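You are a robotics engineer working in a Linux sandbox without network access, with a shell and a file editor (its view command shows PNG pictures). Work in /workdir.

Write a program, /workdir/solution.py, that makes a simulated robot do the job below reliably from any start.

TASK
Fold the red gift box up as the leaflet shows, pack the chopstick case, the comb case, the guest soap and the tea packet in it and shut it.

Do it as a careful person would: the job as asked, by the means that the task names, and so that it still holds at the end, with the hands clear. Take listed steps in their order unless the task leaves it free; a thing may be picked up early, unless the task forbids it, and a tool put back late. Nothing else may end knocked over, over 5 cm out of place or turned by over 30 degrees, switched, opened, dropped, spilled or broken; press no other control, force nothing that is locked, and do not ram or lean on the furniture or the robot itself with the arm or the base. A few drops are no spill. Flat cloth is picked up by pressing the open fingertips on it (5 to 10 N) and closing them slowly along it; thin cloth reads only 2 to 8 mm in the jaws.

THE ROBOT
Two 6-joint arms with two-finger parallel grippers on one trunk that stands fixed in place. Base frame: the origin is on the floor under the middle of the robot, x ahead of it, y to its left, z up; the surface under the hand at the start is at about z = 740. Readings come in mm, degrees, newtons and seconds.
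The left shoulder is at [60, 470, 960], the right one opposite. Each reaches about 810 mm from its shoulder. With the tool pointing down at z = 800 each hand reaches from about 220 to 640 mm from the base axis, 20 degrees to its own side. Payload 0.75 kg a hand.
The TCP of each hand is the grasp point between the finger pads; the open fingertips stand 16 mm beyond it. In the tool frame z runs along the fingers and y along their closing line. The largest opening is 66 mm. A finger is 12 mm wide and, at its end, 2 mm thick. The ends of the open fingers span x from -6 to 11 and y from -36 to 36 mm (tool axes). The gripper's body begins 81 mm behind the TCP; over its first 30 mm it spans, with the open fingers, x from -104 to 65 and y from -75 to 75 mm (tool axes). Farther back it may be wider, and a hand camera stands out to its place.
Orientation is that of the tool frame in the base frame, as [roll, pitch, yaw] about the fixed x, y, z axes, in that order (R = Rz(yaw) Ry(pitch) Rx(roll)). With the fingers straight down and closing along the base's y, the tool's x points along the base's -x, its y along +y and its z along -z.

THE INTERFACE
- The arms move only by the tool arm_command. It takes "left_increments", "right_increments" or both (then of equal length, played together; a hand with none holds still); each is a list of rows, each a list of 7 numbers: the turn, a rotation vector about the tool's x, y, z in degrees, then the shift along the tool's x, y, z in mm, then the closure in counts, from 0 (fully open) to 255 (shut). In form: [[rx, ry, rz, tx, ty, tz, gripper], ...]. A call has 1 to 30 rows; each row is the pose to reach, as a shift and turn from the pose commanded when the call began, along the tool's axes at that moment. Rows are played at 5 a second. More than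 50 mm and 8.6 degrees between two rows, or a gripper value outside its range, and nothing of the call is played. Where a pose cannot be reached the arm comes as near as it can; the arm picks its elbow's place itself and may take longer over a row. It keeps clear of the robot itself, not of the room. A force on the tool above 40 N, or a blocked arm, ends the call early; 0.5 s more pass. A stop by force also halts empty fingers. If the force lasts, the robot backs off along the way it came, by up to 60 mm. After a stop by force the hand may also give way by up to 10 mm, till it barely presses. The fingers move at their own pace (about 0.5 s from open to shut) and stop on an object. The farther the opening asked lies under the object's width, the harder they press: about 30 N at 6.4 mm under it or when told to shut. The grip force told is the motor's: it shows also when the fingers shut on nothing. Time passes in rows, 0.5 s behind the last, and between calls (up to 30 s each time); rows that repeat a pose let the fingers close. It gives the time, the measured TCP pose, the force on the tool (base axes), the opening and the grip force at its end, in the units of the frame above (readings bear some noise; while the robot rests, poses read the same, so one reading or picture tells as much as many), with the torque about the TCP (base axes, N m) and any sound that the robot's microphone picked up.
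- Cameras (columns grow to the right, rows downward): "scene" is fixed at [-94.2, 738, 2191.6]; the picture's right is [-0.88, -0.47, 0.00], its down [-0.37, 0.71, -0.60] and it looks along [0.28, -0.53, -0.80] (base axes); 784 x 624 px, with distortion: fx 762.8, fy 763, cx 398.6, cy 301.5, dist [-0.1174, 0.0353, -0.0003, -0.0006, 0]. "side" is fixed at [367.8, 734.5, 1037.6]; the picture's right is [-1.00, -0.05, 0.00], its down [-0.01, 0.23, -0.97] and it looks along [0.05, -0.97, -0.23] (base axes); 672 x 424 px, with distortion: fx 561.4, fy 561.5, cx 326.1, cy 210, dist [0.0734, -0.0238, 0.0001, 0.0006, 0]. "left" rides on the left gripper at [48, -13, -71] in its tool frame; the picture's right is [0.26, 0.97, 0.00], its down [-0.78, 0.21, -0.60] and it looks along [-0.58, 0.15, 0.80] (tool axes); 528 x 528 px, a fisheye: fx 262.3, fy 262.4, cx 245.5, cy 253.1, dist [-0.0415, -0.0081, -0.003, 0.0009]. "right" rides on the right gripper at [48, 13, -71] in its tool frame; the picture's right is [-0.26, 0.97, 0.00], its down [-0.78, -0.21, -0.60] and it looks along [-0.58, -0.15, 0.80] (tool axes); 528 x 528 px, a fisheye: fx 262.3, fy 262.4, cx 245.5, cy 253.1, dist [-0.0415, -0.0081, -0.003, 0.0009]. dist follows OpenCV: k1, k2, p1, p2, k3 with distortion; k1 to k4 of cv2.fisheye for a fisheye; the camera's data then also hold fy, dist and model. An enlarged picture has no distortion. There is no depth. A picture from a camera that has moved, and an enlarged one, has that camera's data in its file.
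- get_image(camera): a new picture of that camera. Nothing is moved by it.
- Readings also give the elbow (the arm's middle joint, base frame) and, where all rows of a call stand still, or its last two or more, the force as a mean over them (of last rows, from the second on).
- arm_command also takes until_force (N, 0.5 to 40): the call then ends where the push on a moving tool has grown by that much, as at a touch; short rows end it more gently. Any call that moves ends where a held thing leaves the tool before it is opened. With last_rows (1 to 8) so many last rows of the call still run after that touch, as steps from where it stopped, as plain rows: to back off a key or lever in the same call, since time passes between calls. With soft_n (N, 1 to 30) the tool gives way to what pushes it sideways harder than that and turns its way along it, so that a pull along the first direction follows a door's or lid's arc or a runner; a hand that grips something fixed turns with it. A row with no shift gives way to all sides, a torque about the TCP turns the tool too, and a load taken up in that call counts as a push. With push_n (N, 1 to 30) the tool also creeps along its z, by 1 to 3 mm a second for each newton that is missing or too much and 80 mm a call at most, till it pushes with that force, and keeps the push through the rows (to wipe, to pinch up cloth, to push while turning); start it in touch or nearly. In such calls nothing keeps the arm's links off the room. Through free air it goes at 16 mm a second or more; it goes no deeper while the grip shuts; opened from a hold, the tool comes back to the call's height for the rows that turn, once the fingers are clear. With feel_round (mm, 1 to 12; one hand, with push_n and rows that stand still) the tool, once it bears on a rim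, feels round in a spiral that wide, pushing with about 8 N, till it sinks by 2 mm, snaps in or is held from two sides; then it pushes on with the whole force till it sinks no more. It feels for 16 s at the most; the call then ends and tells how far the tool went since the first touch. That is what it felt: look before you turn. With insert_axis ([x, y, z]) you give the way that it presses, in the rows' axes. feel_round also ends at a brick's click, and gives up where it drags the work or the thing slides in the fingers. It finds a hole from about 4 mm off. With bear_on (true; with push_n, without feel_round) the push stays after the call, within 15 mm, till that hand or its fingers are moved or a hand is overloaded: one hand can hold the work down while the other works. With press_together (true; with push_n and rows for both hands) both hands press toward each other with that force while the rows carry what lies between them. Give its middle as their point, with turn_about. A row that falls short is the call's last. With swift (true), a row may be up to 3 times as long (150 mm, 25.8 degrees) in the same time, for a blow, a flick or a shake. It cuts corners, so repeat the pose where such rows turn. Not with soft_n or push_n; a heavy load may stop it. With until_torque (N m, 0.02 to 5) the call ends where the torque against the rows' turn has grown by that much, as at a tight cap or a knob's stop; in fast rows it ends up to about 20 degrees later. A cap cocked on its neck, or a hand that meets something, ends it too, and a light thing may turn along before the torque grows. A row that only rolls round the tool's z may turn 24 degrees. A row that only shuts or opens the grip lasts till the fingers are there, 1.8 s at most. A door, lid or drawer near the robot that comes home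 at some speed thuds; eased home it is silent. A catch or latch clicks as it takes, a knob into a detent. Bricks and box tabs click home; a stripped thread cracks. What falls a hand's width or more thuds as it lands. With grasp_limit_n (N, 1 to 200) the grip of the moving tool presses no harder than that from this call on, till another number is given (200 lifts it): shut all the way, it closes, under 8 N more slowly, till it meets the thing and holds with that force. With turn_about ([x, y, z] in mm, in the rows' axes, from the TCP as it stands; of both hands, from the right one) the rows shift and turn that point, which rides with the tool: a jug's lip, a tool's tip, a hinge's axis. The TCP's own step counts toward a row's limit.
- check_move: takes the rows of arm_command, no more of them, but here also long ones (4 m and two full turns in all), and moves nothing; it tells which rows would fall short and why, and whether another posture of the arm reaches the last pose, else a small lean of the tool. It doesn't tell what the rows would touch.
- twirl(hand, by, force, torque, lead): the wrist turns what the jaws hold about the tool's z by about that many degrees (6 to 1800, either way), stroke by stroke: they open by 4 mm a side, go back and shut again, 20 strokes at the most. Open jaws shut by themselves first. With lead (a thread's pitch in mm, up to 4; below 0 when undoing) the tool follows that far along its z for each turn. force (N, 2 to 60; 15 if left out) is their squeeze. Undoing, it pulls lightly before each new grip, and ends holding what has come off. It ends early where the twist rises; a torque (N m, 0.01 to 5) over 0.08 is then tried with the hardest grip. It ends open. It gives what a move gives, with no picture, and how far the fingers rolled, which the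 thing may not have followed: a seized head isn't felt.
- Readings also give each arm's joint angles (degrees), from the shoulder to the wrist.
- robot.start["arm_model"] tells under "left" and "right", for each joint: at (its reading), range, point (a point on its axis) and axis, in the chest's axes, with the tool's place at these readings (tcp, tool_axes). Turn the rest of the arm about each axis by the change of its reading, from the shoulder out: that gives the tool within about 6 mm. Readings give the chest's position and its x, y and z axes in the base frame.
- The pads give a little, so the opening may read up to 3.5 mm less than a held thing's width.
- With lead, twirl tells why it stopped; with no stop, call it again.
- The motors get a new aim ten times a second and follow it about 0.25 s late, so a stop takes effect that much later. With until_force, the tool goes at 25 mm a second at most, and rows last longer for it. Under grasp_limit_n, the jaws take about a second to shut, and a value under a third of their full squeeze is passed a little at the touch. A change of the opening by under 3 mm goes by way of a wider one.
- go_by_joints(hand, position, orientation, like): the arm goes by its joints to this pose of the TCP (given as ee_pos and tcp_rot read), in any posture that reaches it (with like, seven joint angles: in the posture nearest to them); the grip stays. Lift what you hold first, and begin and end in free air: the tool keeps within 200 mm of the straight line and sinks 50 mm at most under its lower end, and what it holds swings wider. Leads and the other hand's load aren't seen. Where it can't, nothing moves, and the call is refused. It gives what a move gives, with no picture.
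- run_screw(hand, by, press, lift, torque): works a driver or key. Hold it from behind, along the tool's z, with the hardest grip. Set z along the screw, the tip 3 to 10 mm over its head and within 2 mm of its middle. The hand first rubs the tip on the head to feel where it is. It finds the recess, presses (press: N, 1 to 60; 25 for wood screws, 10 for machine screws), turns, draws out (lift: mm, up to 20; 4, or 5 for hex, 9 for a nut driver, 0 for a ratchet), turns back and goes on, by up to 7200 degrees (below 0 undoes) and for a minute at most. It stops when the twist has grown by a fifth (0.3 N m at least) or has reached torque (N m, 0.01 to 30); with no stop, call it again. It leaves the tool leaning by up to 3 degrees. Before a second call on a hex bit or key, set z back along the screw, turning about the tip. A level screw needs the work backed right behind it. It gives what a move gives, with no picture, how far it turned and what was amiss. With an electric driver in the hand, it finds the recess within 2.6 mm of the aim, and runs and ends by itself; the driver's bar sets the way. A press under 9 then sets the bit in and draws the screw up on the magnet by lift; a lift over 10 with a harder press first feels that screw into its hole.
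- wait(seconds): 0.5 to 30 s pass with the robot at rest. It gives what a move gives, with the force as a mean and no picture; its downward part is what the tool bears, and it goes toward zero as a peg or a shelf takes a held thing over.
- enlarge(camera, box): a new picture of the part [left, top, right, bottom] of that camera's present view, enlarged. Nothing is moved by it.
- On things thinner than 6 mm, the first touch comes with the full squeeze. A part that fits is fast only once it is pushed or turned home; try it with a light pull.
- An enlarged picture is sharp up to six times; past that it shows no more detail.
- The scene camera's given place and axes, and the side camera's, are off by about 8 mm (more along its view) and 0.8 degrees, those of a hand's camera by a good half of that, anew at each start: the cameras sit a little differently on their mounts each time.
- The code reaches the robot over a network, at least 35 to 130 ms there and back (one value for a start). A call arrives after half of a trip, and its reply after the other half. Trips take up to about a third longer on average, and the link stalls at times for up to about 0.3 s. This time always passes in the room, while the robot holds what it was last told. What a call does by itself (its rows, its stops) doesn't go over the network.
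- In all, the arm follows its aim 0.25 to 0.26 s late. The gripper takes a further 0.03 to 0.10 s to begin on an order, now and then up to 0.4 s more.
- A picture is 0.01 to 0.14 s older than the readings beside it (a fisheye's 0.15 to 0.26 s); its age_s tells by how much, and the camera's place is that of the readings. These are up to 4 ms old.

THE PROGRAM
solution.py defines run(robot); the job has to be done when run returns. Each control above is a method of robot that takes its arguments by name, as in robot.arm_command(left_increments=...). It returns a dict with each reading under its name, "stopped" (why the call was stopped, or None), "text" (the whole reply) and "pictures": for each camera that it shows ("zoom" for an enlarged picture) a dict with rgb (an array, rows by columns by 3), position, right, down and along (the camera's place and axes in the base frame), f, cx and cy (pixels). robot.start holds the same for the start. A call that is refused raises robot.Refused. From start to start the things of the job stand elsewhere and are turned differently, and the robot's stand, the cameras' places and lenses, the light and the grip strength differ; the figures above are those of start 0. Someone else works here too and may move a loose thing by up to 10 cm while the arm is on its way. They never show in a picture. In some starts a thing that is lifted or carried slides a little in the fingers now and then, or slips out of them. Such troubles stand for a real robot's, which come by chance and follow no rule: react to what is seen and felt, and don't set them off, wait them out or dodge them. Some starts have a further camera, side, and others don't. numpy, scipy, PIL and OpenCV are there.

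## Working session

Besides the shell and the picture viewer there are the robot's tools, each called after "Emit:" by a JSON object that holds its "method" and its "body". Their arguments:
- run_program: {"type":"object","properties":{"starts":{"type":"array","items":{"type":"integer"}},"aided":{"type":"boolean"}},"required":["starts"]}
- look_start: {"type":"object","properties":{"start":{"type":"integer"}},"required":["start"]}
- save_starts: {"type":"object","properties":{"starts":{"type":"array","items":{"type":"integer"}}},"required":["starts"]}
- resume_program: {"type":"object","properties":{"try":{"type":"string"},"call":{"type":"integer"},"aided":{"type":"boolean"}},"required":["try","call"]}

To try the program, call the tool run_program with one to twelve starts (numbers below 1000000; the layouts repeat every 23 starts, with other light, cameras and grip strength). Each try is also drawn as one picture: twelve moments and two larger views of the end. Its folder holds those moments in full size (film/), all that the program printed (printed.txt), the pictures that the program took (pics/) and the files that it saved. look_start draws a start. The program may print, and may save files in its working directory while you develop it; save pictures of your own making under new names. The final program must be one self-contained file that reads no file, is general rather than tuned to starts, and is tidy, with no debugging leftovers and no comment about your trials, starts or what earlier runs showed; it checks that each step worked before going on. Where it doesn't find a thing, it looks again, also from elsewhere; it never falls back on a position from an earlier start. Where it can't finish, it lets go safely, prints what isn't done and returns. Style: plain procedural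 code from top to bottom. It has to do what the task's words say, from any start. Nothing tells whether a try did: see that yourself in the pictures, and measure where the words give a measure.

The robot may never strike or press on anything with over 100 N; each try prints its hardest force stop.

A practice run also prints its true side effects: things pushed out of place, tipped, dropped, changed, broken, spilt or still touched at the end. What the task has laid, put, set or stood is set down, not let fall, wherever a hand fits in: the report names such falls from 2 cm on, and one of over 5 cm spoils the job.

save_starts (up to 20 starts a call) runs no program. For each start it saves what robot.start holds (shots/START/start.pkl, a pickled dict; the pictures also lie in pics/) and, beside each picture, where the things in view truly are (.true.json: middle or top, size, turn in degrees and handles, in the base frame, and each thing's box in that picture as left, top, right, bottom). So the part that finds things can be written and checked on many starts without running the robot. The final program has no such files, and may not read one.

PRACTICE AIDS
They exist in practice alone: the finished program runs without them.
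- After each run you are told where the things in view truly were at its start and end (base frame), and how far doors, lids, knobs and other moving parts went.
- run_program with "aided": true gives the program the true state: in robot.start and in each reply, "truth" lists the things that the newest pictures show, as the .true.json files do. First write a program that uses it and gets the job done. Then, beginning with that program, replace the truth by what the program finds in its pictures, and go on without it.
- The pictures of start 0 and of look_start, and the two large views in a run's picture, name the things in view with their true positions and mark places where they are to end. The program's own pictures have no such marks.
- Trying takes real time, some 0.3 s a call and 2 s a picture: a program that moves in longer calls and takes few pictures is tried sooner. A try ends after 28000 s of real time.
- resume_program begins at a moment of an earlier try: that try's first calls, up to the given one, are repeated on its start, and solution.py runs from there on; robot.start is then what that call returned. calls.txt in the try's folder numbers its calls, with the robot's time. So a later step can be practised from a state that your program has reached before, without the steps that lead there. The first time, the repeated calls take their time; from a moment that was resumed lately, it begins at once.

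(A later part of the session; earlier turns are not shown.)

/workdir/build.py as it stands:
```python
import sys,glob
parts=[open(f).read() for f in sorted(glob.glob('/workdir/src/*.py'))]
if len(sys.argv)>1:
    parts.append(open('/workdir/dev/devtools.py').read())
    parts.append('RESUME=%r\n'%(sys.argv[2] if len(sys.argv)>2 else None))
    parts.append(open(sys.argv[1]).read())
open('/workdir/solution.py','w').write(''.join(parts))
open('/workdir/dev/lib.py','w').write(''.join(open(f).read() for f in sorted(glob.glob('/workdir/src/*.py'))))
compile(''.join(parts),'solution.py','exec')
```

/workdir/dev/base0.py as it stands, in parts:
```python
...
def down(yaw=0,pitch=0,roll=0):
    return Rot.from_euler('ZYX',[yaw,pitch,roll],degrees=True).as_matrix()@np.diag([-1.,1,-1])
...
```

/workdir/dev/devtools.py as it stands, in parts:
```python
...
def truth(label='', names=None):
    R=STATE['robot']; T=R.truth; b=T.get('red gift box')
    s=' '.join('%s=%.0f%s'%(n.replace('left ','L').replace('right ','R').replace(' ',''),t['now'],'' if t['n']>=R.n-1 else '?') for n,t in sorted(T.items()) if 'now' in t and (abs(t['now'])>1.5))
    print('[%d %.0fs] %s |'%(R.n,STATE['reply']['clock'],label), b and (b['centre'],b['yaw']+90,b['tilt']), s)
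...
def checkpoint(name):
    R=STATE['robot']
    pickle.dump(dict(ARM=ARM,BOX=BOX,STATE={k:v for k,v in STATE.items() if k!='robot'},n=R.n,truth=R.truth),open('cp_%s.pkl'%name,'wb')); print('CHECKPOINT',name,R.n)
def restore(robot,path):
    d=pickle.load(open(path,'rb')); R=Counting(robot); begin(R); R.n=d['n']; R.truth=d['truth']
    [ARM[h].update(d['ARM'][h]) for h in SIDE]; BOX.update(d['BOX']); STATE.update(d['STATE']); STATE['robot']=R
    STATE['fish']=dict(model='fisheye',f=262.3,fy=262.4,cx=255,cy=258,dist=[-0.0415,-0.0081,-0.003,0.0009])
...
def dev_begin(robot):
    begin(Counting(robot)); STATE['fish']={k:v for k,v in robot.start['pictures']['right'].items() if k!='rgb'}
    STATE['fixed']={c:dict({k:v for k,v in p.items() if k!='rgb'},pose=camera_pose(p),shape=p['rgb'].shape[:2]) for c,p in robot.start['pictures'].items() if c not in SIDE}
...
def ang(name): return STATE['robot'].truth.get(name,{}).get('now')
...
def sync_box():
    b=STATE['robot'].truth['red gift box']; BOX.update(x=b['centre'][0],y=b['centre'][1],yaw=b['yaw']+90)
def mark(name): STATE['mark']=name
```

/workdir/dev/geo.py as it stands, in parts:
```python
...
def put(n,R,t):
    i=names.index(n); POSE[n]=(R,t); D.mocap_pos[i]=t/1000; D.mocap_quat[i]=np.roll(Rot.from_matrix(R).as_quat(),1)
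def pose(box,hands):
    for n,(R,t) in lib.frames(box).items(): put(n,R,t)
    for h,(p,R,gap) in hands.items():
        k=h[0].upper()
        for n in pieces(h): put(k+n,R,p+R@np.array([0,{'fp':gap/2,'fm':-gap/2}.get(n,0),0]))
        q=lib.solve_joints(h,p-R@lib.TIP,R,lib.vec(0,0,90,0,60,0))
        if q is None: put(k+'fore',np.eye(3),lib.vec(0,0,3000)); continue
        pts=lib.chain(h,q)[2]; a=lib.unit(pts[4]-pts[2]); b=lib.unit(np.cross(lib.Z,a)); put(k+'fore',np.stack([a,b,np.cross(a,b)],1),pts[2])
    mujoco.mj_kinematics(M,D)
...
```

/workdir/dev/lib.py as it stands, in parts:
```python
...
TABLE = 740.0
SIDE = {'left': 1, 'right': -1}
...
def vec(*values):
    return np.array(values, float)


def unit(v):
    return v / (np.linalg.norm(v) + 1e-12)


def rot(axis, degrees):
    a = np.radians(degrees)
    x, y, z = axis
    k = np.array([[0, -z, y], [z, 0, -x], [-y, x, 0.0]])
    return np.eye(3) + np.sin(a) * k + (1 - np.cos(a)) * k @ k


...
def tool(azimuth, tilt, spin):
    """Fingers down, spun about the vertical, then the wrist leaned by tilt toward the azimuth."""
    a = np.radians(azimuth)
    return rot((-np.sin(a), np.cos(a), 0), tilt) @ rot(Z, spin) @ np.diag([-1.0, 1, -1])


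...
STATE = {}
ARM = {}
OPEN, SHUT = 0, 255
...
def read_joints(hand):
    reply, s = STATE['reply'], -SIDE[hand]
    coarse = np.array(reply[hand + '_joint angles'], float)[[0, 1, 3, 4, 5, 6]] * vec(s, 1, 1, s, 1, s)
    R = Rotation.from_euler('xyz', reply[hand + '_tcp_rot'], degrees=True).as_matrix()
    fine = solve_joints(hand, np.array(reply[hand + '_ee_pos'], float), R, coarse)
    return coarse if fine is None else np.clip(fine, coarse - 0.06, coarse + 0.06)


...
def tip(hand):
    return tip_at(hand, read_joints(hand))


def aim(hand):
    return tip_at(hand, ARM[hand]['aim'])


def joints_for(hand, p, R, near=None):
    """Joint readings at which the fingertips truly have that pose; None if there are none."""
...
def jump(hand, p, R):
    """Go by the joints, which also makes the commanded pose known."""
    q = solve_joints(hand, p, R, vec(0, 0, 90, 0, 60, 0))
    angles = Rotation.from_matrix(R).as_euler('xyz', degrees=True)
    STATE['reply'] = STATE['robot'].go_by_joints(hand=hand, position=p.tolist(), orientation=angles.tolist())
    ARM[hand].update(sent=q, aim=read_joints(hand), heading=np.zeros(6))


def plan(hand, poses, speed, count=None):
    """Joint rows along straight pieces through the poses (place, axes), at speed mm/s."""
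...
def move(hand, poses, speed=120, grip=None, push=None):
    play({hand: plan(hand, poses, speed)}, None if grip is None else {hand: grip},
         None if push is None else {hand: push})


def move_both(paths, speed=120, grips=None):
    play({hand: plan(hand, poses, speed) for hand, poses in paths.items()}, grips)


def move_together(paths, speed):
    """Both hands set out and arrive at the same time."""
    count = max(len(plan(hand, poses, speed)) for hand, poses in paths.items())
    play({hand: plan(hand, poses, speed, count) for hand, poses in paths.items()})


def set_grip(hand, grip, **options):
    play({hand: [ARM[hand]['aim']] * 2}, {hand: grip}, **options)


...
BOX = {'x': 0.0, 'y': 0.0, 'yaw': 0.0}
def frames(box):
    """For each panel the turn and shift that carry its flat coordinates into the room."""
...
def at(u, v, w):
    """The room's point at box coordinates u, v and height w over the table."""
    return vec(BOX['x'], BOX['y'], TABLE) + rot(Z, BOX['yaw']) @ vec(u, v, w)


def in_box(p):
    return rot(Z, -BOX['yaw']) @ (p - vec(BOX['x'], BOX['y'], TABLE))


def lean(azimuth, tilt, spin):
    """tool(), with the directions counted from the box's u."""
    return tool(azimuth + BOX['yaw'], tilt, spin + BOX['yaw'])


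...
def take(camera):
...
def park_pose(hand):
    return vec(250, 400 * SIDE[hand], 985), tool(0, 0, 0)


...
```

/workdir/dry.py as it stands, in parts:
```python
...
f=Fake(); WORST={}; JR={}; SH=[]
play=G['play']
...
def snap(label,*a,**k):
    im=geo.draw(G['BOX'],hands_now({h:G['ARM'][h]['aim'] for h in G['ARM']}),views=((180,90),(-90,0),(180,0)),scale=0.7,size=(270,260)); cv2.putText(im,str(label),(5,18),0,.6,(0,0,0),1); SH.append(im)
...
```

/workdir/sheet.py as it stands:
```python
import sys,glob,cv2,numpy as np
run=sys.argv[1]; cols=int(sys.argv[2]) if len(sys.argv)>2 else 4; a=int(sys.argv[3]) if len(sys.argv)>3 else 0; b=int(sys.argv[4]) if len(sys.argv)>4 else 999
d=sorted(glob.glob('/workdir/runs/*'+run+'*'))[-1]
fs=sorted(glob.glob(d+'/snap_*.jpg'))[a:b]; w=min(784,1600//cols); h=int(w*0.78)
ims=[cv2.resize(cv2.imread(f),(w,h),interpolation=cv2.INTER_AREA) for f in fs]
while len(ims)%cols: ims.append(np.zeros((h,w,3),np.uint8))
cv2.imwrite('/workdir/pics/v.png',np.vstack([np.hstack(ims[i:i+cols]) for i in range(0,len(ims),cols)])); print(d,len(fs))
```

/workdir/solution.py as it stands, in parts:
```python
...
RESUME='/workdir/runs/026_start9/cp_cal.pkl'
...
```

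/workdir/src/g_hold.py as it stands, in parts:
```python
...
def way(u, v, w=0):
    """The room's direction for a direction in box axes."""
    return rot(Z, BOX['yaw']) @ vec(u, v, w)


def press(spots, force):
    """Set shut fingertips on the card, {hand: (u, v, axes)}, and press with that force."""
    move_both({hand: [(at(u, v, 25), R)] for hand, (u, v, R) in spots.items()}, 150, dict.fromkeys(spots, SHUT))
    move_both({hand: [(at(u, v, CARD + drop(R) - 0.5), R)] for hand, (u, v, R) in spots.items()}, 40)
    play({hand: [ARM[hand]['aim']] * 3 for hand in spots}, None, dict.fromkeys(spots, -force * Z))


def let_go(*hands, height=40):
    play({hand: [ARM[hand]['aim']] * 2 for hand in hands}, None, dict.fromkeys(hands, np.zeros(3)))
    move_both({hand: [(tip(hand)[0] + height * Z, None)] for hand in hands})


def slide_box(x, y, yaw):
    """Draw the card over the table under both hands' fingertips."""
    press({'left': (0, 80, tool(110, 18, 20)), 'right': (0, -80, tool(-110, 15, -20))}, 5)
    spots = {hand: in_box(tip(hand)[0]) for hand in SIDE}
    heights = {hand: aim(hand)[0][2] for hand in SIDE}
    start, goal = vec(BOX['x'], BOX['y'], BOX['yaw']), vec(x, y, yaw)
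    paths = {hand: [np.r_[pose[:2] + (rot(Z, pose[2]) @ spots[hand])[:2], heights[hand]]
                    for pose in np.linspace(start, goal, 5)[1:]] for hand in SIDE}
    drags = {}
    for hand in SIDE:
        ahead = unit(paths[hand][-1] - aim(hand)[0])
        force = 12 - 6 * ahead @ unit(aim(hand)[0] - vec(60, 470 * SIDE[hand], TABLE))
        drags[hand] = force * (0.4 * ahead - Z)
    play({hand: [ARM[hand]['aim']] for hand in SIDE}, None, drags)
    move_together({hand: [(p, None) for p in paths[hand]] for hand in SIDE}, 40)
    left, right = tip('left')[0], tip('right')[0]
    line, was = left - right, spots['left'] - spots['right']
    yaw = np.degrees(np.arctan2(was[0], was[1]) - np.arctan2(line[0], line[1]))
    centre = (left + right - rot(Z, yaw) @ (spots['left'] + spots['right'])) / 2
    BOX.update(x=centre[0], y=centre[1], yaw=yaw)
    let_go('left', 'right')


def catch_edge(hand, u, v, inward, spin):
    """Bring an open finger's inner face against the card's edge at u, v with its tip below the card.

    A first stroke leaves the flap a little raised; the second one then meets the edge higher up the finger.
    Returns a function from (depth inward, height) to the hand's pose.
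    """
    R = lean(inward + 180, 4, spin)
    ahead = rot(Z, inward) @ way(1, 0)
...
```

```bash
cd /workdir
python3 - <<'E'
s=open('src/g_hold.py').read()
a=s.index('def slide_box'); 
s=s[:a]+'''def slide_box(x, y, yaw):
    """Draw the card over the table under both hands' fingertips."""
    press({'left': (10, 130, tool(110, 10, -20)), 'right': (30, -130, tool(-110, 0, 20))}, 5)
    spots = {hand: in_box(tip(hand)[0]) * vec(1, 1, 0) for hand in SIDE}
    start, goal = vec(BOX['x'], BOX['y'], BOX['yaw']), vec(x, y, yaw)
    paths = {hand: [vec(*pose[:2], aim(hand)[0][2]) + rot(Z, pose[2]) @ spots[hand]
                    for pose in np.linspace(start, goal, 5)[1:]] for hand in SIDE}
    drags = {}
    for hand in SIDE:
        ahead = unit(paths[hand][-1] - aim(hand)[0])
        force = 11 - 5 * ahead @ unit(aim(hand)[0] - vec(60, 470 * SIDE[hand], TABLE))
        drags[hand] = force * (0.5 * ahead - Z)
    play({hand: [ARM[hand]['aim']] for hand in SIDE}, None, drags)
    move_together({hand: [(p, None) for p in paths[hand]] for hand in SIDE}, 40)
    move_together({hand: [(aim(hand)[0] + (paths[hand][-1] - tip(hand)[0]) * vec(1, 1, 0), None)] for hand in SIDE}, 25)
    left, right = tip('left')[0], tip('right')[0]
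    line, was = left - right, spots['left'] - spots['right']
    yaw = np.degrees(np.arctan2(was[0], was[1]) - np.arctan2(line[0], line[1]))
    centre = (left + right - rot(Z, yaw) @ (spots['left'] + spots['right'])) / 2
    BOX.update(x=centre[0], y=centre[1], yaw=yaw)
    let_go('left', 'right')


def let_go(*hands, height=40):
    """Take the push off without drawing the card along, and lift the hands."""
    for hand in hands:
        ARM[hand]['aim'] = read_joints(hand)
    play({hand: plan(hand, [(tip(hand)[0] + 2 * Z, None)], 10, 2) for hand in hands}, None, dict.fromkeys(hands, np.zeros(3)))
    move_both({hand: [(aim(hand)[0] + height * Z, None)] for hand in hands})
'''
a=s.index('def let_go'); b=s.index('def slide_box'); s=s[:a]+s[b:]
open('src/g_hold.py','w').write(s)
E
cat >> dev/devtools.py <<'E'
def bring(x,y,yaw):
    if "DRY" in globals(): slide_box(x,y,yaw); return
    for k in range(3):
        sync_box()
        if np.hypot(BOX['x']-x,BOX['y']-y)<8 and abs(BOX['yaw']-yaw)<3.5: break
        slide_box(x,y,yaw); print('   hands say %.0f %.0f %.1f'%(BOX['x'],BOX['y'],BOX['yaw']),end=' '); truth('slid')
    sync_box()
def boot(robot):
    if RESUME: restore(robot,RESUME)
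    else:
        dev_begin(robot); sync_box()
        for h in SIDE: jump(h,*park_pose(h))
E
cat > dev/x1.py <<'E'
def chain_end(angles,lengths):
    a=np.radians(np.cumsum(angles)); L=np.array(lengths,float)
    return L.sum()-L@np.cos(a), L@np.sin(a)
def run(robot):
    boot(robot)
    mark('slide'); bring(295,-90,-25); mark('tuck')
    move('right',[(at(100,-130,70),None),(at(240,-20,60),lean(0,3,-90+0))],grip=OPEN)
    press({'left':(25,10,tool(90,35,10))},18); sync_box()
    hand='right'; ahead=way(-1,0); along=way(0,1); origin=at(273.5,-20,0)
    def pose(d,h,a=0,tilt=3):
        R=lean(0,tilt,-90); half=33*R[:,1]*np.sign(R[:,1]@ahead)
        return origin+d*ahead+(h+1.7*np.sin(np.radians(tilt)))*Z+a*along+half,R
    def rep(l):
        p,R=tip(hand); f=p-33*R[:,1]*np.sign(R[:,1]@ahead)-origin; print('  %s d=%.1f z=%.1f'%(l,f@ahead,f[2]),[ang(n) for n in ('back','lid','tuck')],STATE['robot'].truth['red gift box']['centre'][:2])
    take(hand); checkpoint('A')
    for k,N in enumerate((4,8,6,8)):
        move(hand,[pose(-4,8,4)],60); move(hand,[pose(-4,-2,4)],30)
        move(hand,[pose(2,-1.5)],15,push=N*ahead); rep('slid')
        move(hand,[pose(2,5)],15); rep('   lift')
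        move(hand,[pose(2,12)],15); rep('   lift')
        move(hand,[pose(-4,12)],20,push=0*Z); rep('   off')
        if k<3: move(hand,[pose(-5,20),pose(15,20),pose(15,-2)],60); move(hand,[pose(15,10),pose(-4,10,4)],60)
    checkpoint('B'); mark('hook')
    for T in (25,): print(joints_for(hand,*pose(-4,0,0,T)))
E
python3 build.py dev/x1.py; python3 dry.py 9 | tail -9;  python3 build.py dev/x1.py /workdir/runs/026_start9/cp_cal.pkl; python3 - <<'E'
import sys; sys.path.insert(0,'/workdir/dev'); from lib import *
np.set_printoptions(precision=0,suppress=True)
for h in SIDE: ARM[h]=dict(offset=np.zeros(6),shift=np.zeros(3))
for b in ((295,-90,-25),(280,-110,-35),(270,-100,-25),(260,-140,-30)):
  BOX.update(zip(('x','y','yaw'),b))
  print(b,[ (T,joints_for('right',at(273.5-33,-30,0),lean(0,T,-90))) for T in (3,15,25,35)])
E
```

```text
dry ok, time 64
slide Rfish/plate:17
     l elbow>73 roll -3..0 pitch 45..72 spin -33..-23 step 7
     r elbow>107 roll 0..0 pitch 31..71 spin 14..30 step 5
tuck 
     r elbow>71 roll 0..2 pitch 40..66 spin 19..144 step 5
     l elbow>75 roll -39..-7 pitch 27..48 spin -40..-34 step 6
(295, -90, -25) [(3, array([ 28.,  47.,  76.,   3.,  58., 142.])), (15, array([ 25.,  53.,  66.,  12.,  71., 135.])), (25, array([ 22.,  60.,  55.,  18.,  84., 132.])), (35, None)]
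(280, -110, -35) [(3, array([ 25.,  38.,  96.,   3.,  48., 147.])), (15, array([ 20.,  42.,  89.,  14.,  59., 137.])), (25, array([ 17.,  47.,  82.,  21.,  69., 131.])), (35, array([ 14.,  52.,  74.,  26.,  79., 128.]))]
(270, -100, -25) [(3, array([ 29.,  43.,  85.,   3.,  54., 142.])), (15, array([ 25.,  48.,  76.,  12.,  66., 134.])), (25, array([ 22.,  54.,  67.,  18.,  78., 130.])), (35, array([ 19.,  61.,  56.,  24.,  89., 129.]))]
(260, -140, -30) [(3, array([ 24.,  36.,  99.,   3.,  47., 141.])), (15, array([ 19.,  41.,  91.,  13.,  59., 131.])), (25, array([ 16.,  46.,  83.,  19.,  70., 126.])), (35, array([ 13.,  52.,  75.,  24.,  81., 124.]))]
```

Emit:
{"method": "resume_program", "body": {"try": "026_start9", "call": 60, "aided": true}}

```text
start 9: the program ran to its end; ended at 163 s after 51 calls; force stops 0; side effects: gift box is still touched; picture: runs/032_start9/film.png
truly, at the start (base frame, mm): red gift box middle [362.0, -110.0, 741.0], turned -92.0 degrees; chopstick case middle [322.0, 215.0, 748.0], turned -45.0 degrees; red gift box inside top [366.0, -110.0, 742.0], turned -92.0 degrees; comb case middle [309.0, -510.0, 748.0], turned -144.0 degrees; guest soap middle [538.0, 106.0, 749.0], turned 88.0 degrees; tea packet middle [552.0, -375.0, 749.0], turned 98.0 degrees; red gift box right inner wall middle [357.0, -300.0, 741.0], turned to 0.0 degrees (shut 90.0, open 0.0); red gift box right wall top middle [358.0, -270.0, 741.0], turned to 0.0 degrees (shut 90.0, open 0.0); red gift box left front ear middle [283.0, 15.0, 741.0], turned to -0.0 degrees (shut 90.0, open 0.0); red gift box right outer wall middle [359.0, -239.0, 741.0], turned to 0.0 degrees (shut 90.0, open 0.0); red gift box left outer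 wall middle [366.0, 20.0, 741.0], turned to 0.0 degrees (shut 90.0, open 0.0); red gift box left wall top middle [367.0, 51.0, 741.0], turned to 0.0 degrees (shut 90.0, open 0.0); red gift box right back ear middle [442.0, -235.0, 741.0], turned to 0.0 degrees (shut 90.0, open 0.0); red gift box left inner wall middle [367.0, 81.0, 741.0], turned to 0.0 degrees (shut 90.0, open 0.0); red gift box right front ear middle [276.0, -230.0, 741.0], turned to -0.0 degrees (shut 90.0, open 0.0); red gift box front wall middle [278.0, -107.0, 741.0], turned to 0.0 degrees (shut 90.0, open 0.0)
truly, at the end (base frame, mm): red gift box middle [296.0, -92.0, 741.0], turned -115.0 degrees; chopstick case middle [322.0, 215.0, 748.0], turned -45.0 degrees; red gift box inside top [299.0, -93.0, 742.0], turned -115.0 degrees; comb case middle [309.0, -510.0, 748.0], turned -144.0 degrees; guest soap middle [538.0, 106.0, 749.0], turned 88.0 degrees; tea packet middle [552.0, -375.0, 749.0], turned 98.0 degrees; red gift box tuck flap middle [521.0, -195.0, 741.0], turned to -0.0 degrees (shut 90.0, open 0.0); red gift box back wall middle [373.0, -127.0, 741.0], turned to 0.0 degrees (shut 90.0, open 0.0); red gift box lid middle [448.0, -162.0, 741.0], turned to 0.1 degrees (shut 90.0, open 0.0); red gift box front wall middle [219.0, -56.0, 741.0], turned to 0.1 degrees (shut 90.0, open 0.0); red gift box left outer wall middle [350.0, 26.0, 741.0], turned to 0.0 degrees (shut 90.0, open 0.0); red gift box left back ear middle [422.0, -14.0, 741.0], turned to 0.0 degrees (shut 90.0, open 0.0); red gift box right lid wing middle [403.0, -266.0, 741.0], turned to 0.0 degrees (shut 90.0, open 0.0); red gift box left wall top middle [363.0, 54.0, 741.0], turned to 0.6 degrees (shut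 90.0, open 0.0); red gift box right outer wall middle [242.0, -209.0, 741.0], turned to 0.0 degrees (shut 90.0, open 0.0); red gift box left front ear middle [272.0, 55.0, 741.0], turned to 0.0 degrees (shut 90.0, open 0.0)
truly, parts that move: red gift box right inner wall turns from 90 (shut) to 0 (open) degrees: 0 at the start, 0 to 0 on the way, -0 at the end; red gift box right wall top turns from 90 (shut) to 0 (open) degrees: 0 at the start, 0 to 0.6 on the way, 0.6 at the end; red gift box left front ear turns from 90 (shut) to 0 (open) degrees: -0 at the start, -0 to -0 on the way, 0 at the end; red gift box right outer wall turns from 90 (shut) to 0 (open) degrees: 0 at the start, 0 to 0 on the way, 0 at the end; red gift box left outer wall turns from 90 (shut) to 0 (open) degrees: 0 at the start, -0.1 to 0.1 on the way, 0 at the end; red gift box left wall top turns from 90 (shut) to 0 (open) degrees: 0 at the start, 0 to 0.6 on the way, 0.6 at the end; red gift box right back ear turns from 90 (shut) to 0 (open) degrees: 0 at the start, 0 to 0.1 on the way, 0.1 at the end; red gift box left inner wall turns from 90 (shut) to 0 (open) degrees: 0 at the start, 0 to 0 on the way, -0 at the end
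   hands say 297 -90 -24.8 [68 109s] slid | ([307.0, -94.0, 741.0], -20.0, 0) 
   hands say 296 -91 -25.0 [76 118s] slid | ([296.0, -90.0, 741.0], -24.0, 0) 
CHECKPOINT A 81
  slid d=-1.1 z=0.3 [0.0, -0.0, -0.0] [296.0, -91.0]
     lift d=-1.0 z=2.9 [0.3, 0.4, -0.0] [296.0, -91.0]
     lift d=6.1 z=6.4 [0.0, 0.3, -0.0] [296.0, -91.0]
     off d=-3.8 z=11.0 [0.0, 0.3, -0.0] [296.0, -91.0]
  slid d=-1.3 z=0.3 [0.0, -0.0, -0.0] [296.0, -91.0]
     lift d=-1.1 z=0.2 [0.0, -0.0, -0.0] [296.0, -91.0]
     lift d=11.0 z=6.7 [0.0, 0.2, -0.0] [296.0, -91.0]
     off d=-3.1 z=12.5 [0.0, 0.2, -0.0] [296.0, -91.0]
  slid d=-1.2 z=0.4 [0.0, -0.0, -0.0] [296.0, -91.0]
     lift d=-1.1 z=1.1 [0.1, 0.1, -0.0] [296.0, -91.0]
     lift d=9.0 z=6.7 [0.0, 0.4, -0.0] [296.0, -91.0]
     off d=-4.9 z=12.6 [0.0, 0.4, -0.0] [296.0, -91.0]
  slid d=-1.5 z=0.3 [0.0, -0.0, -0.0] [296.0, -91.0]
     lift d=-1.0 z=0.3 [0.1, -0.0, -0.0] [296.0, -92.0]
     lift d=-0.7 z=7.2 [0.6, 0.9, -0.0] [296.0, -92.0]
     off d=-3.5 z=13.1 [0.0, 0.1, -0.0] [296.0, -92.0]
CHECKPOINT B 111
[ 24.   67.3  36.8  13.   96.4 135.9]
```

```bash
cd /workdir
cat > dev/x1.py <<'E'
def run(robot):
    boot(robot)
    mark('slide'); bring(378,-90,0); mark('side')
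    hand='right'; s=SIDE[hand]
    move(hand,[(at(0,185*s,50),lean(90*s,3,0))],grip=OPEN)
    press({'left':(0,10,tool(90,35,10))},18); sync_box()
    ahead=way(0,-s); along=way(1,0); origin=at(0,217.8*s,0)
    def pose(d,h,a=0,tilt=3):
        R=lean(90*s,tilt,0); half=33*R[:,1]*np.sign(R[:,1]@ahead)
        return origin+d*ahead+(h+1.7*np.sin(np.radians(tilt)))*Z+a*along+half,R
    def rep(l):
        p,R=tip(hand); f=p-33*R[:,1]*np.sign(R[:,1]@ahead)-origin; print('  %s d=%.1f z=%.1f'%(l,f@ahead,f[2]),[ang(hand+' '+n) for n in ('outer','top','inner')],STATE['robot'].truth['red gift box']['centre'][:2])
    take(hand); checkpoint('A')
    move(hand,[pose(-4,8,6)],60); move(hand,[pose(-4,-2,6)],30)
    move(hand,[pose(2,-1.5)],15,push=8*ahead); rep('slid')
    move(hand,[pose(2,6)],15); rep('   lift')
    move(hand,[pose(-5,6)],20,push=0*Z); rep('   off')
    T=32
    move(hand,[pose(-5,8,6,T)],60); move(hand,[pose(-5,-1.5,6,T)],30)
    move(hand,[pose(4,-1,0,T)],15,push=4*ahead); rep('hook')
    for a in (8,16,30,50,75,100):
        r=57.5-min(a/6,10); t=T*min(1,(100-a)/50)
        move(hand,[pose(61-r*np.cos(np.radians(a))-a/25,r*np.sin(np.radians(a))-2,0,t)],25,push=4*max(0,1-a/30)*ahead); rep('   a=%d'%a)
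    snap('up')
    move(hand,[pose(5,35,0,0)],40); rep('free'); snap('free')
    checkpoint('B')
E
python3 build.py dev/x1.py; python3 dry.py 9 | tail -3;  python3 build.py dev/x1.py /workdir/runs/026_start9/cp_cal.pkl
```

```text
side 
     r elbow>103 roll 0..59 pitch 32..48 spin -38..39 step 13
     l elbow>67 roll -38..-8 pitch 34..50 spin -37..-30 step 5
```

Emit:
{"method": "resume_program", "body": {"try": "026_start9", "call": 60, "aided": true}}

```text
start 9: the program ran to its end; ended at 134 s after 30 calls; force stops 0; side effects: gift box is still touched; picture: runs/033_start9/film.png
truly, at the start (base frame, mm): red gift box middle [362.0, -110.0, 741.0], turned -92.0 degrees; chopstick case middle [322.0, 215.0, 748.0], turned -45.0 degrees; red gift box inside top [366.0, -110.0, 742.0], turned -92.0 degrees; comb case middle [309.0, -510.0, 748.0], turned -144.0 degrees; guest soap middle [538.0, 106.0, 749.0], turned 88.0 degrees; tea packet middle [552.0, -375.0, 749.0], turned 98.0 degrees; red gift box right inner wall middle [357.0, -300.0, 741.0], turned to 0.0 degrees (shut 90.0, open 0.0); red gift box right wall top middle [358.0, -270.0, 741.0], turned to 0.0 degrees (shut 90.0, open 0.0); red gift box left front ear middle [283.0, 15.0, 741.0], turned to -0.0 degrees (shut 90.0, open 0.0); red gift box right outer wall middle [359.0, -239.0, 741.0], turned to 0.0 degrees (shut 90.0, open 0.0); red gift box left outer wall middle [366.0, 20.0, 741.0], turned to 0.0 degrees (shut 90.0, open 0.0); red gift box left wall top middle [367.0, 51.0, 741.0], turned to 0.0 degrees (shut 90.0, open 0.0); red gift box right back ear middle [442.0, -235.0, 741.0], turned to 0.0 degrees (shut 90.0, open 0.0); red gift box left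 inner wall middle [367.0, 81.0, 741.0], turned to 0.0 degrees (shut 90.0, open 0.0); red gift box right front ear middle [276.0, -230.0, 741.0], turned to -0.0 degrees (shut 90.0, open 0.0); red gift box front wall middle [278.0, -107.0, 741.0], turned to 0.0 degrees (shut 90.0, open 0.0)
truly, at the end (base frame, mm): red gift box middle [376.0, -93.0, 741.0], turned -89.0 degrees; chopstick case middle [322.0, 215.0, 748.0], turned -45.0 degrees; red gift box inside top [380.0, -93.0, 742.0], turned -89.0 degrees; comb case middle [309.0, -510.0, 748.0], turned -144.0 degrees; guest soap middle [538.0, 106.0, 749.0], turned 88.0 degrees; tea packet middle [552.0, -375.0, 749.0], turned 98.0 degrees; red gift box right inner wall middle [378.0, -277.0, 764.0], turned to 3.7 degrees (shut 90.0, open 0.0); red gift box right wall top middle [378.0, -252.0, 746.0], turned to 28.0 degrees (shut 90.0, open 0.0); red gift box right outer wall middle [377.0, -222.0, 743.0], turned to 3.9 degrees (shut 90.0, open 0.0); red gift box back wall middle [461.0, -92.0, 741.0], turned to 0.0 degrees (shut 90.0, open 0.0); red gift box front wall middle [292.0, -93.0, 741.0], turned to 0.1 degrees (shut 90.0, open 0.0); red gift box right back ear middle [460.0, -215.0, 741.0], turned to 0.0 degrees (shut 90.0, open 0.0); red gift box left outer wall middle [375.0, 37.0, 741.0], turned to 0.1 degrees (shut 90.0, open 0.0); red gift box right front ear middle [294.0, -216.0, 741.0], turned to 0.0 degrees (shut 90.0, open 0.0); red gift box left back ear middle [458.0, 31.0, 741.0], turned to 0.0 degrees (shut 90.0, open 0.0); red gift box left front ear middle [292.0, 30.0, 741.0], turned to 0.0 degrees (shut 90.0, open 0.0)
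truly, parts that move: red gift box right inner wall turns from 90 (shut) to 0 (open) degrees: 0 at the start, 0 to 14.6 on the way, 3.7 at the end; red gift box right wall top turns from 90 (shut) to 0 (open) degrees: 0 at the start, 0 to 60.6 on the way, 28 at the end; red gift box left front ear turns from 90 (shut) to 0 (open) degrees: -0 at the start, -0 to -0 on the way, 0 at the end; red gift box right outer wall turns from 90 (shut) to 0 (open) degrees: 0 at the start, 0 to 16.4 on the way, 3.9 at the end; red gift box left outer wall turns from 90 (shut) to 0 (open) degrees: 0 at the start, 0 to 0.1 on the way, 0.1 at the end; red gift box left wall top turns from 90 (shut) to 0 (open) degrees: 0 at the start, 0 to 0.4 on the way, 0.4 at the end; red gift box right back ear turns from 90 (shut) to 0 (open) degrees: 0 at the start, 0 to 0 on the way, 0 at the end; red gift box left inner wall turns from 90 (shut) to 0 (open) degrees: 0 at the start, 0 to 0 on the way, -0 at the end
   hands say 376 -92 1.2 [68 107s] slid | ([376.0, -93.0, 741.0], 1.0, 0) 
CHECKPOINT A 73
  slid d=-1.2 z=-0.0 [0.1, 0.2, -0.0] [376.0, -93.0]
     lift d=-0.7 z=5.7 [2.1, 0.8, 0.6] [376.0, -93.0]
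     off d=-4.1 z=5.0 [0.6, 0.9, 0.7] [376.0, -93.0]
  hook d=1.6 z=1.8 [2.0, 1.1, 0.9] [376.0, -93.0]
     a=8 d=3.8 z=6.7 [4.5, 2.1, 1.9] [376.0, -93.0]
     a=16 d=5.3 z=13.2 [6.6, 3.8, 3.4] [376.0, -93.0]
     a=30 d=12.1 z=22.6 [10.0, 6.7, 6.2] [376.0, -93.0]
     a=50 d=22.4 z=34.5 [14.4, 11.2, 10.6] [376.0, -93.0]
     a=75 d=44.1 z=44.6 [16.1, 34.7, 13.8] [376.0, -93.0]
     a=100 d=60.6 z=45.5 [16.4, 60.1, 14.6] [376.0, -93.0]
[88 131s] up | ([376.0, -93.0, 741.0], 1.0, 0) Rinner=15 Router=16 Rtop=61
  free d=6.2 z=35.1 [3.9, 28.0, 3.7] [376.0, -93.0]
[90 134s] free | ([376.0, -93.0, 741.0], 1.0, 0) Rinner=4 Router=4 Rtop=28
CHECKPOINT B 90
```

```bash
cd /workdir; python3 sheet.py 033 2
```

```text
/workdir/runs/033_start9 2
```

View /workdir/pics/v.png

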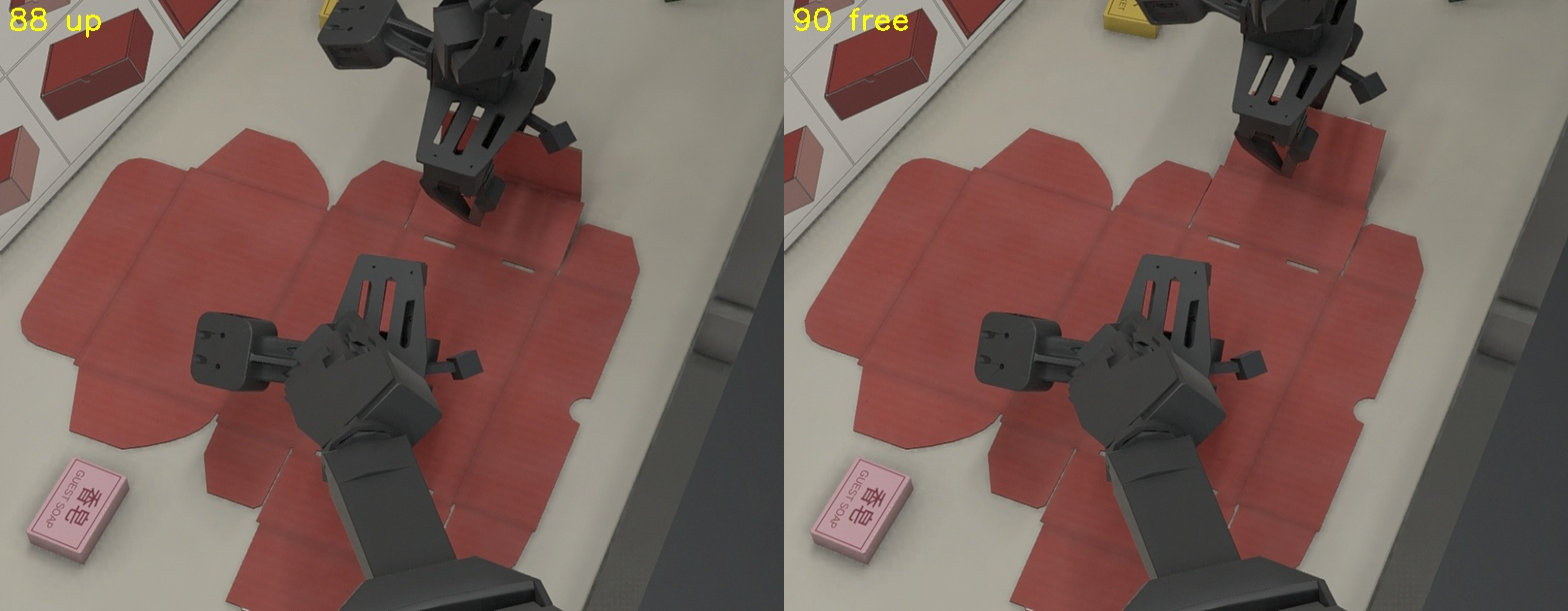

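```bash
cd /workdir
python3 - <<'E'
s=open('dev/geo.py').read()
s=s.replace("    for n,(R,t) in lib.frames(box).items(): put(n,R,t)","    Q,c=box.get('tip',(np.eye(3),np.zeros(3)))\n    for n,(R,t) in lib.frames(box).items(): put(n,Q@R,c+Q@(t-c))")
open('dev/geo.py','w').write(s)
E
cat > dev/x1.py <<'E'
def run(robot):
    boot(robot)
    if 'DRY' in globals():
        BOX.update(x=376,y=-93,yaw=1); move('left',[(at(0,10,30),tool(90,35,10))]); move('right',[(at(0,-180,50),lean(-90,0,0))])
    sync_box(); mark('grasp')
    hand='right'; s=SIDE[hand]
    def rep(l): print('  %s'%l,in_box(tip(hand)[0]),[ang(hand+' '+n) for n in ('outer','top','inner')],ang('front'),ang('back'),[STATE['robot'].truth['red gift box'][k] for k in ('centre','yaw','tilt')],STATE['reply'][hand+'_finger_gap'])
    def clamp(a,r,knee=(162,6),pitch=0):
        return at(0,s*(knee[0]+r*np.cos(np.radians(a))),knee[1]+r*np.sin(np.radians(a))),rot(way(0,1),pitch)@lean(90*s,90-a,0)
    move(hand,[(at(0,s*190,70),None),clamp(45,75)],grip=110); move(hand,[clamp(45,18)],60); rep('in')
    set_grip(hand,SHUT); rep('shut')
    move(hand,[clamp(a,18,(162,6-(a-45)/9)) for a in (60,75,90)],40); rep('90')
    play({hand:[ARM[hand]['aim']]*3},None,{hand:-12*Z}); rep('pressed')
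    move(hand,[clamp(a,18,(162,1)) for a in (100,112)],40); rep('112'); 
    move(hand,[clamp(90,18,(162,1))],40); rep('90'); move(hand,[clamp(90,18,(162,3))],40,push=0*Z); rep('eased')
    checkpoint('C')
    p0,R0=aim(hand)
    for name,e in (('front',-1),('back',1)):
        mark(name); let_go('left')
        press({'left':(95*e,45+20*e,tool(95,33,10))},14)
        c=at(56*e,0,0.75)
        for a in (10,20,30,40):
            Q=rot(way(0,e),a); BOX['tip']=(Q,c); BOX[name]=a
            move(hand,[(c+Q@(p0-c),Q@R0)],50); rep('%s %d'%(name,a))
        snap(name)
        move(hand,[(c+Q@(p0-c),Q@R0) for Q in (rot(way(0,e),a) for a in (30,20))],50); BOX['tip']=(np.eye(3),c); BOX[name]=0
        let_go('left',height=60)
        move(hand,[(c+Q@(p0-c),Q@R0) for Q in (rot(way(0,e),a) for a in (10,0))],50); rep('down')
    set_grip(hand,OPEN); move(hand,[(p0+60*Z,R0)]); rep('off'); snap('end')
    checkpoint('D')
E
python3 build.py dev/x1.py; python3 dry.py 9 | tail -9;  python3 build.py dev/x1.py /workdir/runs/033_start9/cp_B.pkl
```

```text
     r elbow>113 roll 0..0 pitch 45..72 spin 21..30 step 4
grasp 
     r elbow>97 roll -18..74 pitch 32..62 spin -56..53 step 11
front 
     l elbow>67 roll -37..-27 pitch 19..40 spin -50..-38 step 6
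     r elbow>111 roll -94..0 pitch 21..41 spin 32..139 step 19
back 
     l elbow>58 roll -33..-23 pitch 25..46 spin -56..-31 step 5
     r elbow>68 roll 0..14 pitch 41..98 spin 20..32 step 7
```

Emit:
{"method": "resume_program", "body": {"try": "033_start9", "call": 90, "aided": true}}

```text
start 9: the program ran to its end; ended at 181 s after 39 calls; force stops 0; side effects: none; picture: runs/034_start9/film.png
truly, at the start (base frame, mm): red gift box middle [362.0, -110.0, 741.0], turned -92.0 degrees; chopstick case middle [322.0, 215.0, 748.0], turned -45.0 degrees; red gift box inside top [366.0, -110.0, 742.0], turned -92.0 degrees; comb case middle [309.0, -510.0, 748.0], turned -144.0 degrees; guest soap middle [538.0, 106.0, 749.0], turned 88.0 degrees; tea packet middle [552.0, -375.0, 749.0], turned 98.0 degrees; red gift box right inner wall middle [357.0, -300.0, 741.0], turned to 0.0 degrees (shut 90.0, open 0.0); red gift box right wall top middle [358.0, -270.0, 741.0], turned to 0.0 degrees (shut 90.0, open 0.0); red gift box left front ear middle [283.0, 15.0, 741.0], turned to -0.0 degrees (shut 90.0, open 0.0); red gift box right outer wall middle [359.0, -239.0, 741.0], turned to 0.0 degrees (shut 90.0, open 0.0); red gift box left outer wall middle [366.0, 20.0, 741.0], turned to 0.0 degrees (shut 90.0, open 0.0); red gift box left wall top middle [367.0, 51.0, 741.0], turned to 0.0 degrees (shut 90.0, open 0.0); red gift box right back ear middle [442.0, -235.0, 741.0], turned to 0.0 degrees (shut 90.0, open 0.0); red gift box left inner wall middle [367.0, 81.0, 741.0], turned to 0.0 degrees (shut 90.0, open 0.0); red gift box right front ear middle [276.0, -230.0, 741.0], turned to -0.0 degrees (shut 90.0, open 0.0);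 red gift box front wall middle [278.0, -107.0, 741.0], turned to 0.0 degrees (shut 90.0, open 0.0)
truly, at the end (base frame, mm): red gift box middle [378.0, -92.0, 753.0], turned -88.0 degrees; chopstick case middle [322.0, 215.0, 748.0], turned -45.0 degrees; red gift box inside top [382.0, -91.0, 753.0], turned -88.0 degrees; comb case middle [309.0, -510.0, 748.0], turned -144.0 degrees; guest soap middle [538.0, 106.0, 749.0], turned 88.0 degrees; tea packet middle [552.0, -375.0, 749.0], turned 98.0 degrees; red gift box right inner wall middle [389.0, -258.0, 785.0], turned to 38.9 degrees (shut 90.0, open 0.0); red gift box right wall top middle [383.0, -251.0, 756.0], turned to 37.8 degrees (shut 90.0, open 0.0); red gift box right outer wall middle [381.0, -221.0, 754.0], turned to 1.6 degrees (shut 90.0, open 0.0); red gift box left back ear middle [456.0, 34.0, 741.0], turned to 0.1 degrees (shut 90.0, open 0.0); red gift box right front ear middle [303.0, -217.0, 779.0], turned to 0.0 degrees (shut 90.0, open 0.0); red gift box back wall middle [461.0, -89.0, 741.0], turned to 12.8 degrees (shut 90.0, open 0.0); red gift box left lid wing middle [543.0, 27.0, 741.0], turned to 0.4 degrees (shut 90.0, open 0.0); red gift box lid middle [544.0, -87.0, 741.0], turned to 0.0 degrees (shut 90.0, open 0.0); red gift box right back ear middle [463.0, -212.0, 741.0], turned to 0.1 degrees (shut 90.0, open 0.0); red gift box left outer wall middle [374.0, 38.0, 754.0], turned to 0.3 degrees (shut 90.0, open 0.0)
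truly, parts that move: red gift box right inner wall turns from 90 (shut) to 0 (open) degrees: 0 at the start, 0 to 70.4 on the way, 38.9 at the end; red gift box right wall top turns from 90 (shut) to 0 (open) degrees: 0 at the start, 0 to 72.9 on the way, 37.8 at the end; red gift box left front ear turns from 90 (shut) to 0 (open) degrees: -0 at the start, -0 to 0.1 on the way, 0.1 at the end; red gift box right outer wall turns from 90 (shut) to 0 (open) degrees: 0 at the start, -0.3 to 16.4 on the way, 1.6 at the end; red gift box left outer wall turns from 90 (shut) to 0 (open) degrees: 0 at the start, 0 to 0.4 on the way, 0.3 at the end; red gift box left wall top turns from 90 (shut) to 0 (open) degrees: 0 at the start, 0 to 0.4 on the way, 0.4 at the end; red gift box right back ear turns from 90 (shut) to 0 (open) degrees: 0 at the start, 0 to 0.1 on the way, 0.1 at the end; red gift box left inner wall turns from 90 (shut) to 0 (open) degrees: 0 at the start, 0 to 0 on the way, -0 at the end
  in [  -2.1 -175.1   19.9] [3.5, 27.9, 3.6] 0.1 0.0 [[376.0, -93.0, 741.0], -89.0, 0] 38.0
  shut [  -1.6 -174.    19.3] [4.2, 33.3, 6.8] 0.1 0.0 [[376.0, -93.0, 741.0], -89.0, 0] 0.6
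  90 [  -1.8 -159.3   21.3] [-0.1, 72.7, 17.0] 0.1 0.0 [[376.0, -93.0, 741.0], -89.0, 0] 0.6
  pressed [  -1.6 -159.4   21.2] [-0.3, 72.9, 17.2] 0.1 0.0 [[376.0, -93.0, 741.0], -89.0, 0] 0.6
  112 [  -1.3 -153.9   19.5] [-0.3, 62.3, 50.9] 0.1 0.0 [[376.0, -93.0, 741.0], -89.0, 0] 0.7
  90 [  -1.5 -162.1   18.4] [-0.2, 20.1, 70.4] 0.1 0.0 [[376.0, -93.0, 741.0], -89.0, 0] 0.6
  eased [  -1.5 -161.8   19.8] [0.0, 37.1, 52.6] 0.1 0.0 [[376.0, -93.0, 741.0], -89.0, 0] 0.6
CHECKPOINT C 98
  front 10 [  -5.  -161.2   30.2] [0.9, 40.1, 49.3] 9.9 -0.6 [[374.0, -92.0, 751.0], -89.0, 10] 0.6
  front 20 [ -11.  -161.5   38.4] [0.5, 41.1, 48.6] 20.0 -0.6 [[371.0, -92.0, 760.0], -89.0, 20] 0.6
  front 30 [ -17.9 -161.2   45.1] [0.3, 41.5, 48.5] 29.3 -0.6 [[368.0, -92.0, 768.0], -89.0, 29] 0.6
  front 40 [ -25.7 -161.6   51. ] [0.3, 42.1, 47.5] 38.8 -0.6 [[362.0, -92.0, 776.0], -89.0, 39] 0.6
[108 157s] front | ([362.0, -92.0, 776.0], 1.0, 39) front=39 Rinner=48 Rtop=42
  down [   0.2 -160.7   21.4] [-0.1, 42.7, 47.4] 16.2 -0.7 [[373.0, -92.0, 742.0], -88.0, 1] 0.6
  back 10 [   5.  -159.9   32.7] [1.5, 41.5, 46.6] 16.2 10.3 [[375.0, -91.0, 752.0], -88.0, 11] 0.6
  back 20 [  10.7 -159.6   41.3] [1.0, 41.9, 46.6] 16.2 19.1 [[377.0, -91.0, 762.0], -88.0, 21] 0.6
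  back 30 [  18.6 -159.6   49.1] [1.1, 41.5, 46.6] 16.2 29.0 [[382.0, -91.0, 771.0], -88.0, 31] 0.6
  back 40 [  26.8 -159.5   54.2] [0.3, 42.2, 47.0] 16.2 38.9 [[387.0, -90.0, 779.0], -88.0, 41] 0.6
[122 173s] back | ([387.0, -90.0, 779.0], 2.0, 41) back=39 front=16? lid=2 Rinner=47 Rtop=42
  down [   1.2 -161.3   20.8] [-0.0, 40.0, 50.0] 16.2 12.8 [[376.0, -92.0, 742.0], -88.0, 1] 0.6
  off [  -1.8 -162.9   79.4] [1.6, 37.8, 38.9] 16.2 12.8 [[378.0, -92.0, 753.0], -88.0, 13] 66.0
[129 181s] end | ([378.0, -92.0, 753.0], 2.0, 13) back=13 front=16? Rinner=39 Router=2 Rtop=38
CHECKPOINT D 129
```

```bash
cd /workdir; python3 sheet.py 034 3
```

```text
/workdir/runs/034_start9 3
```

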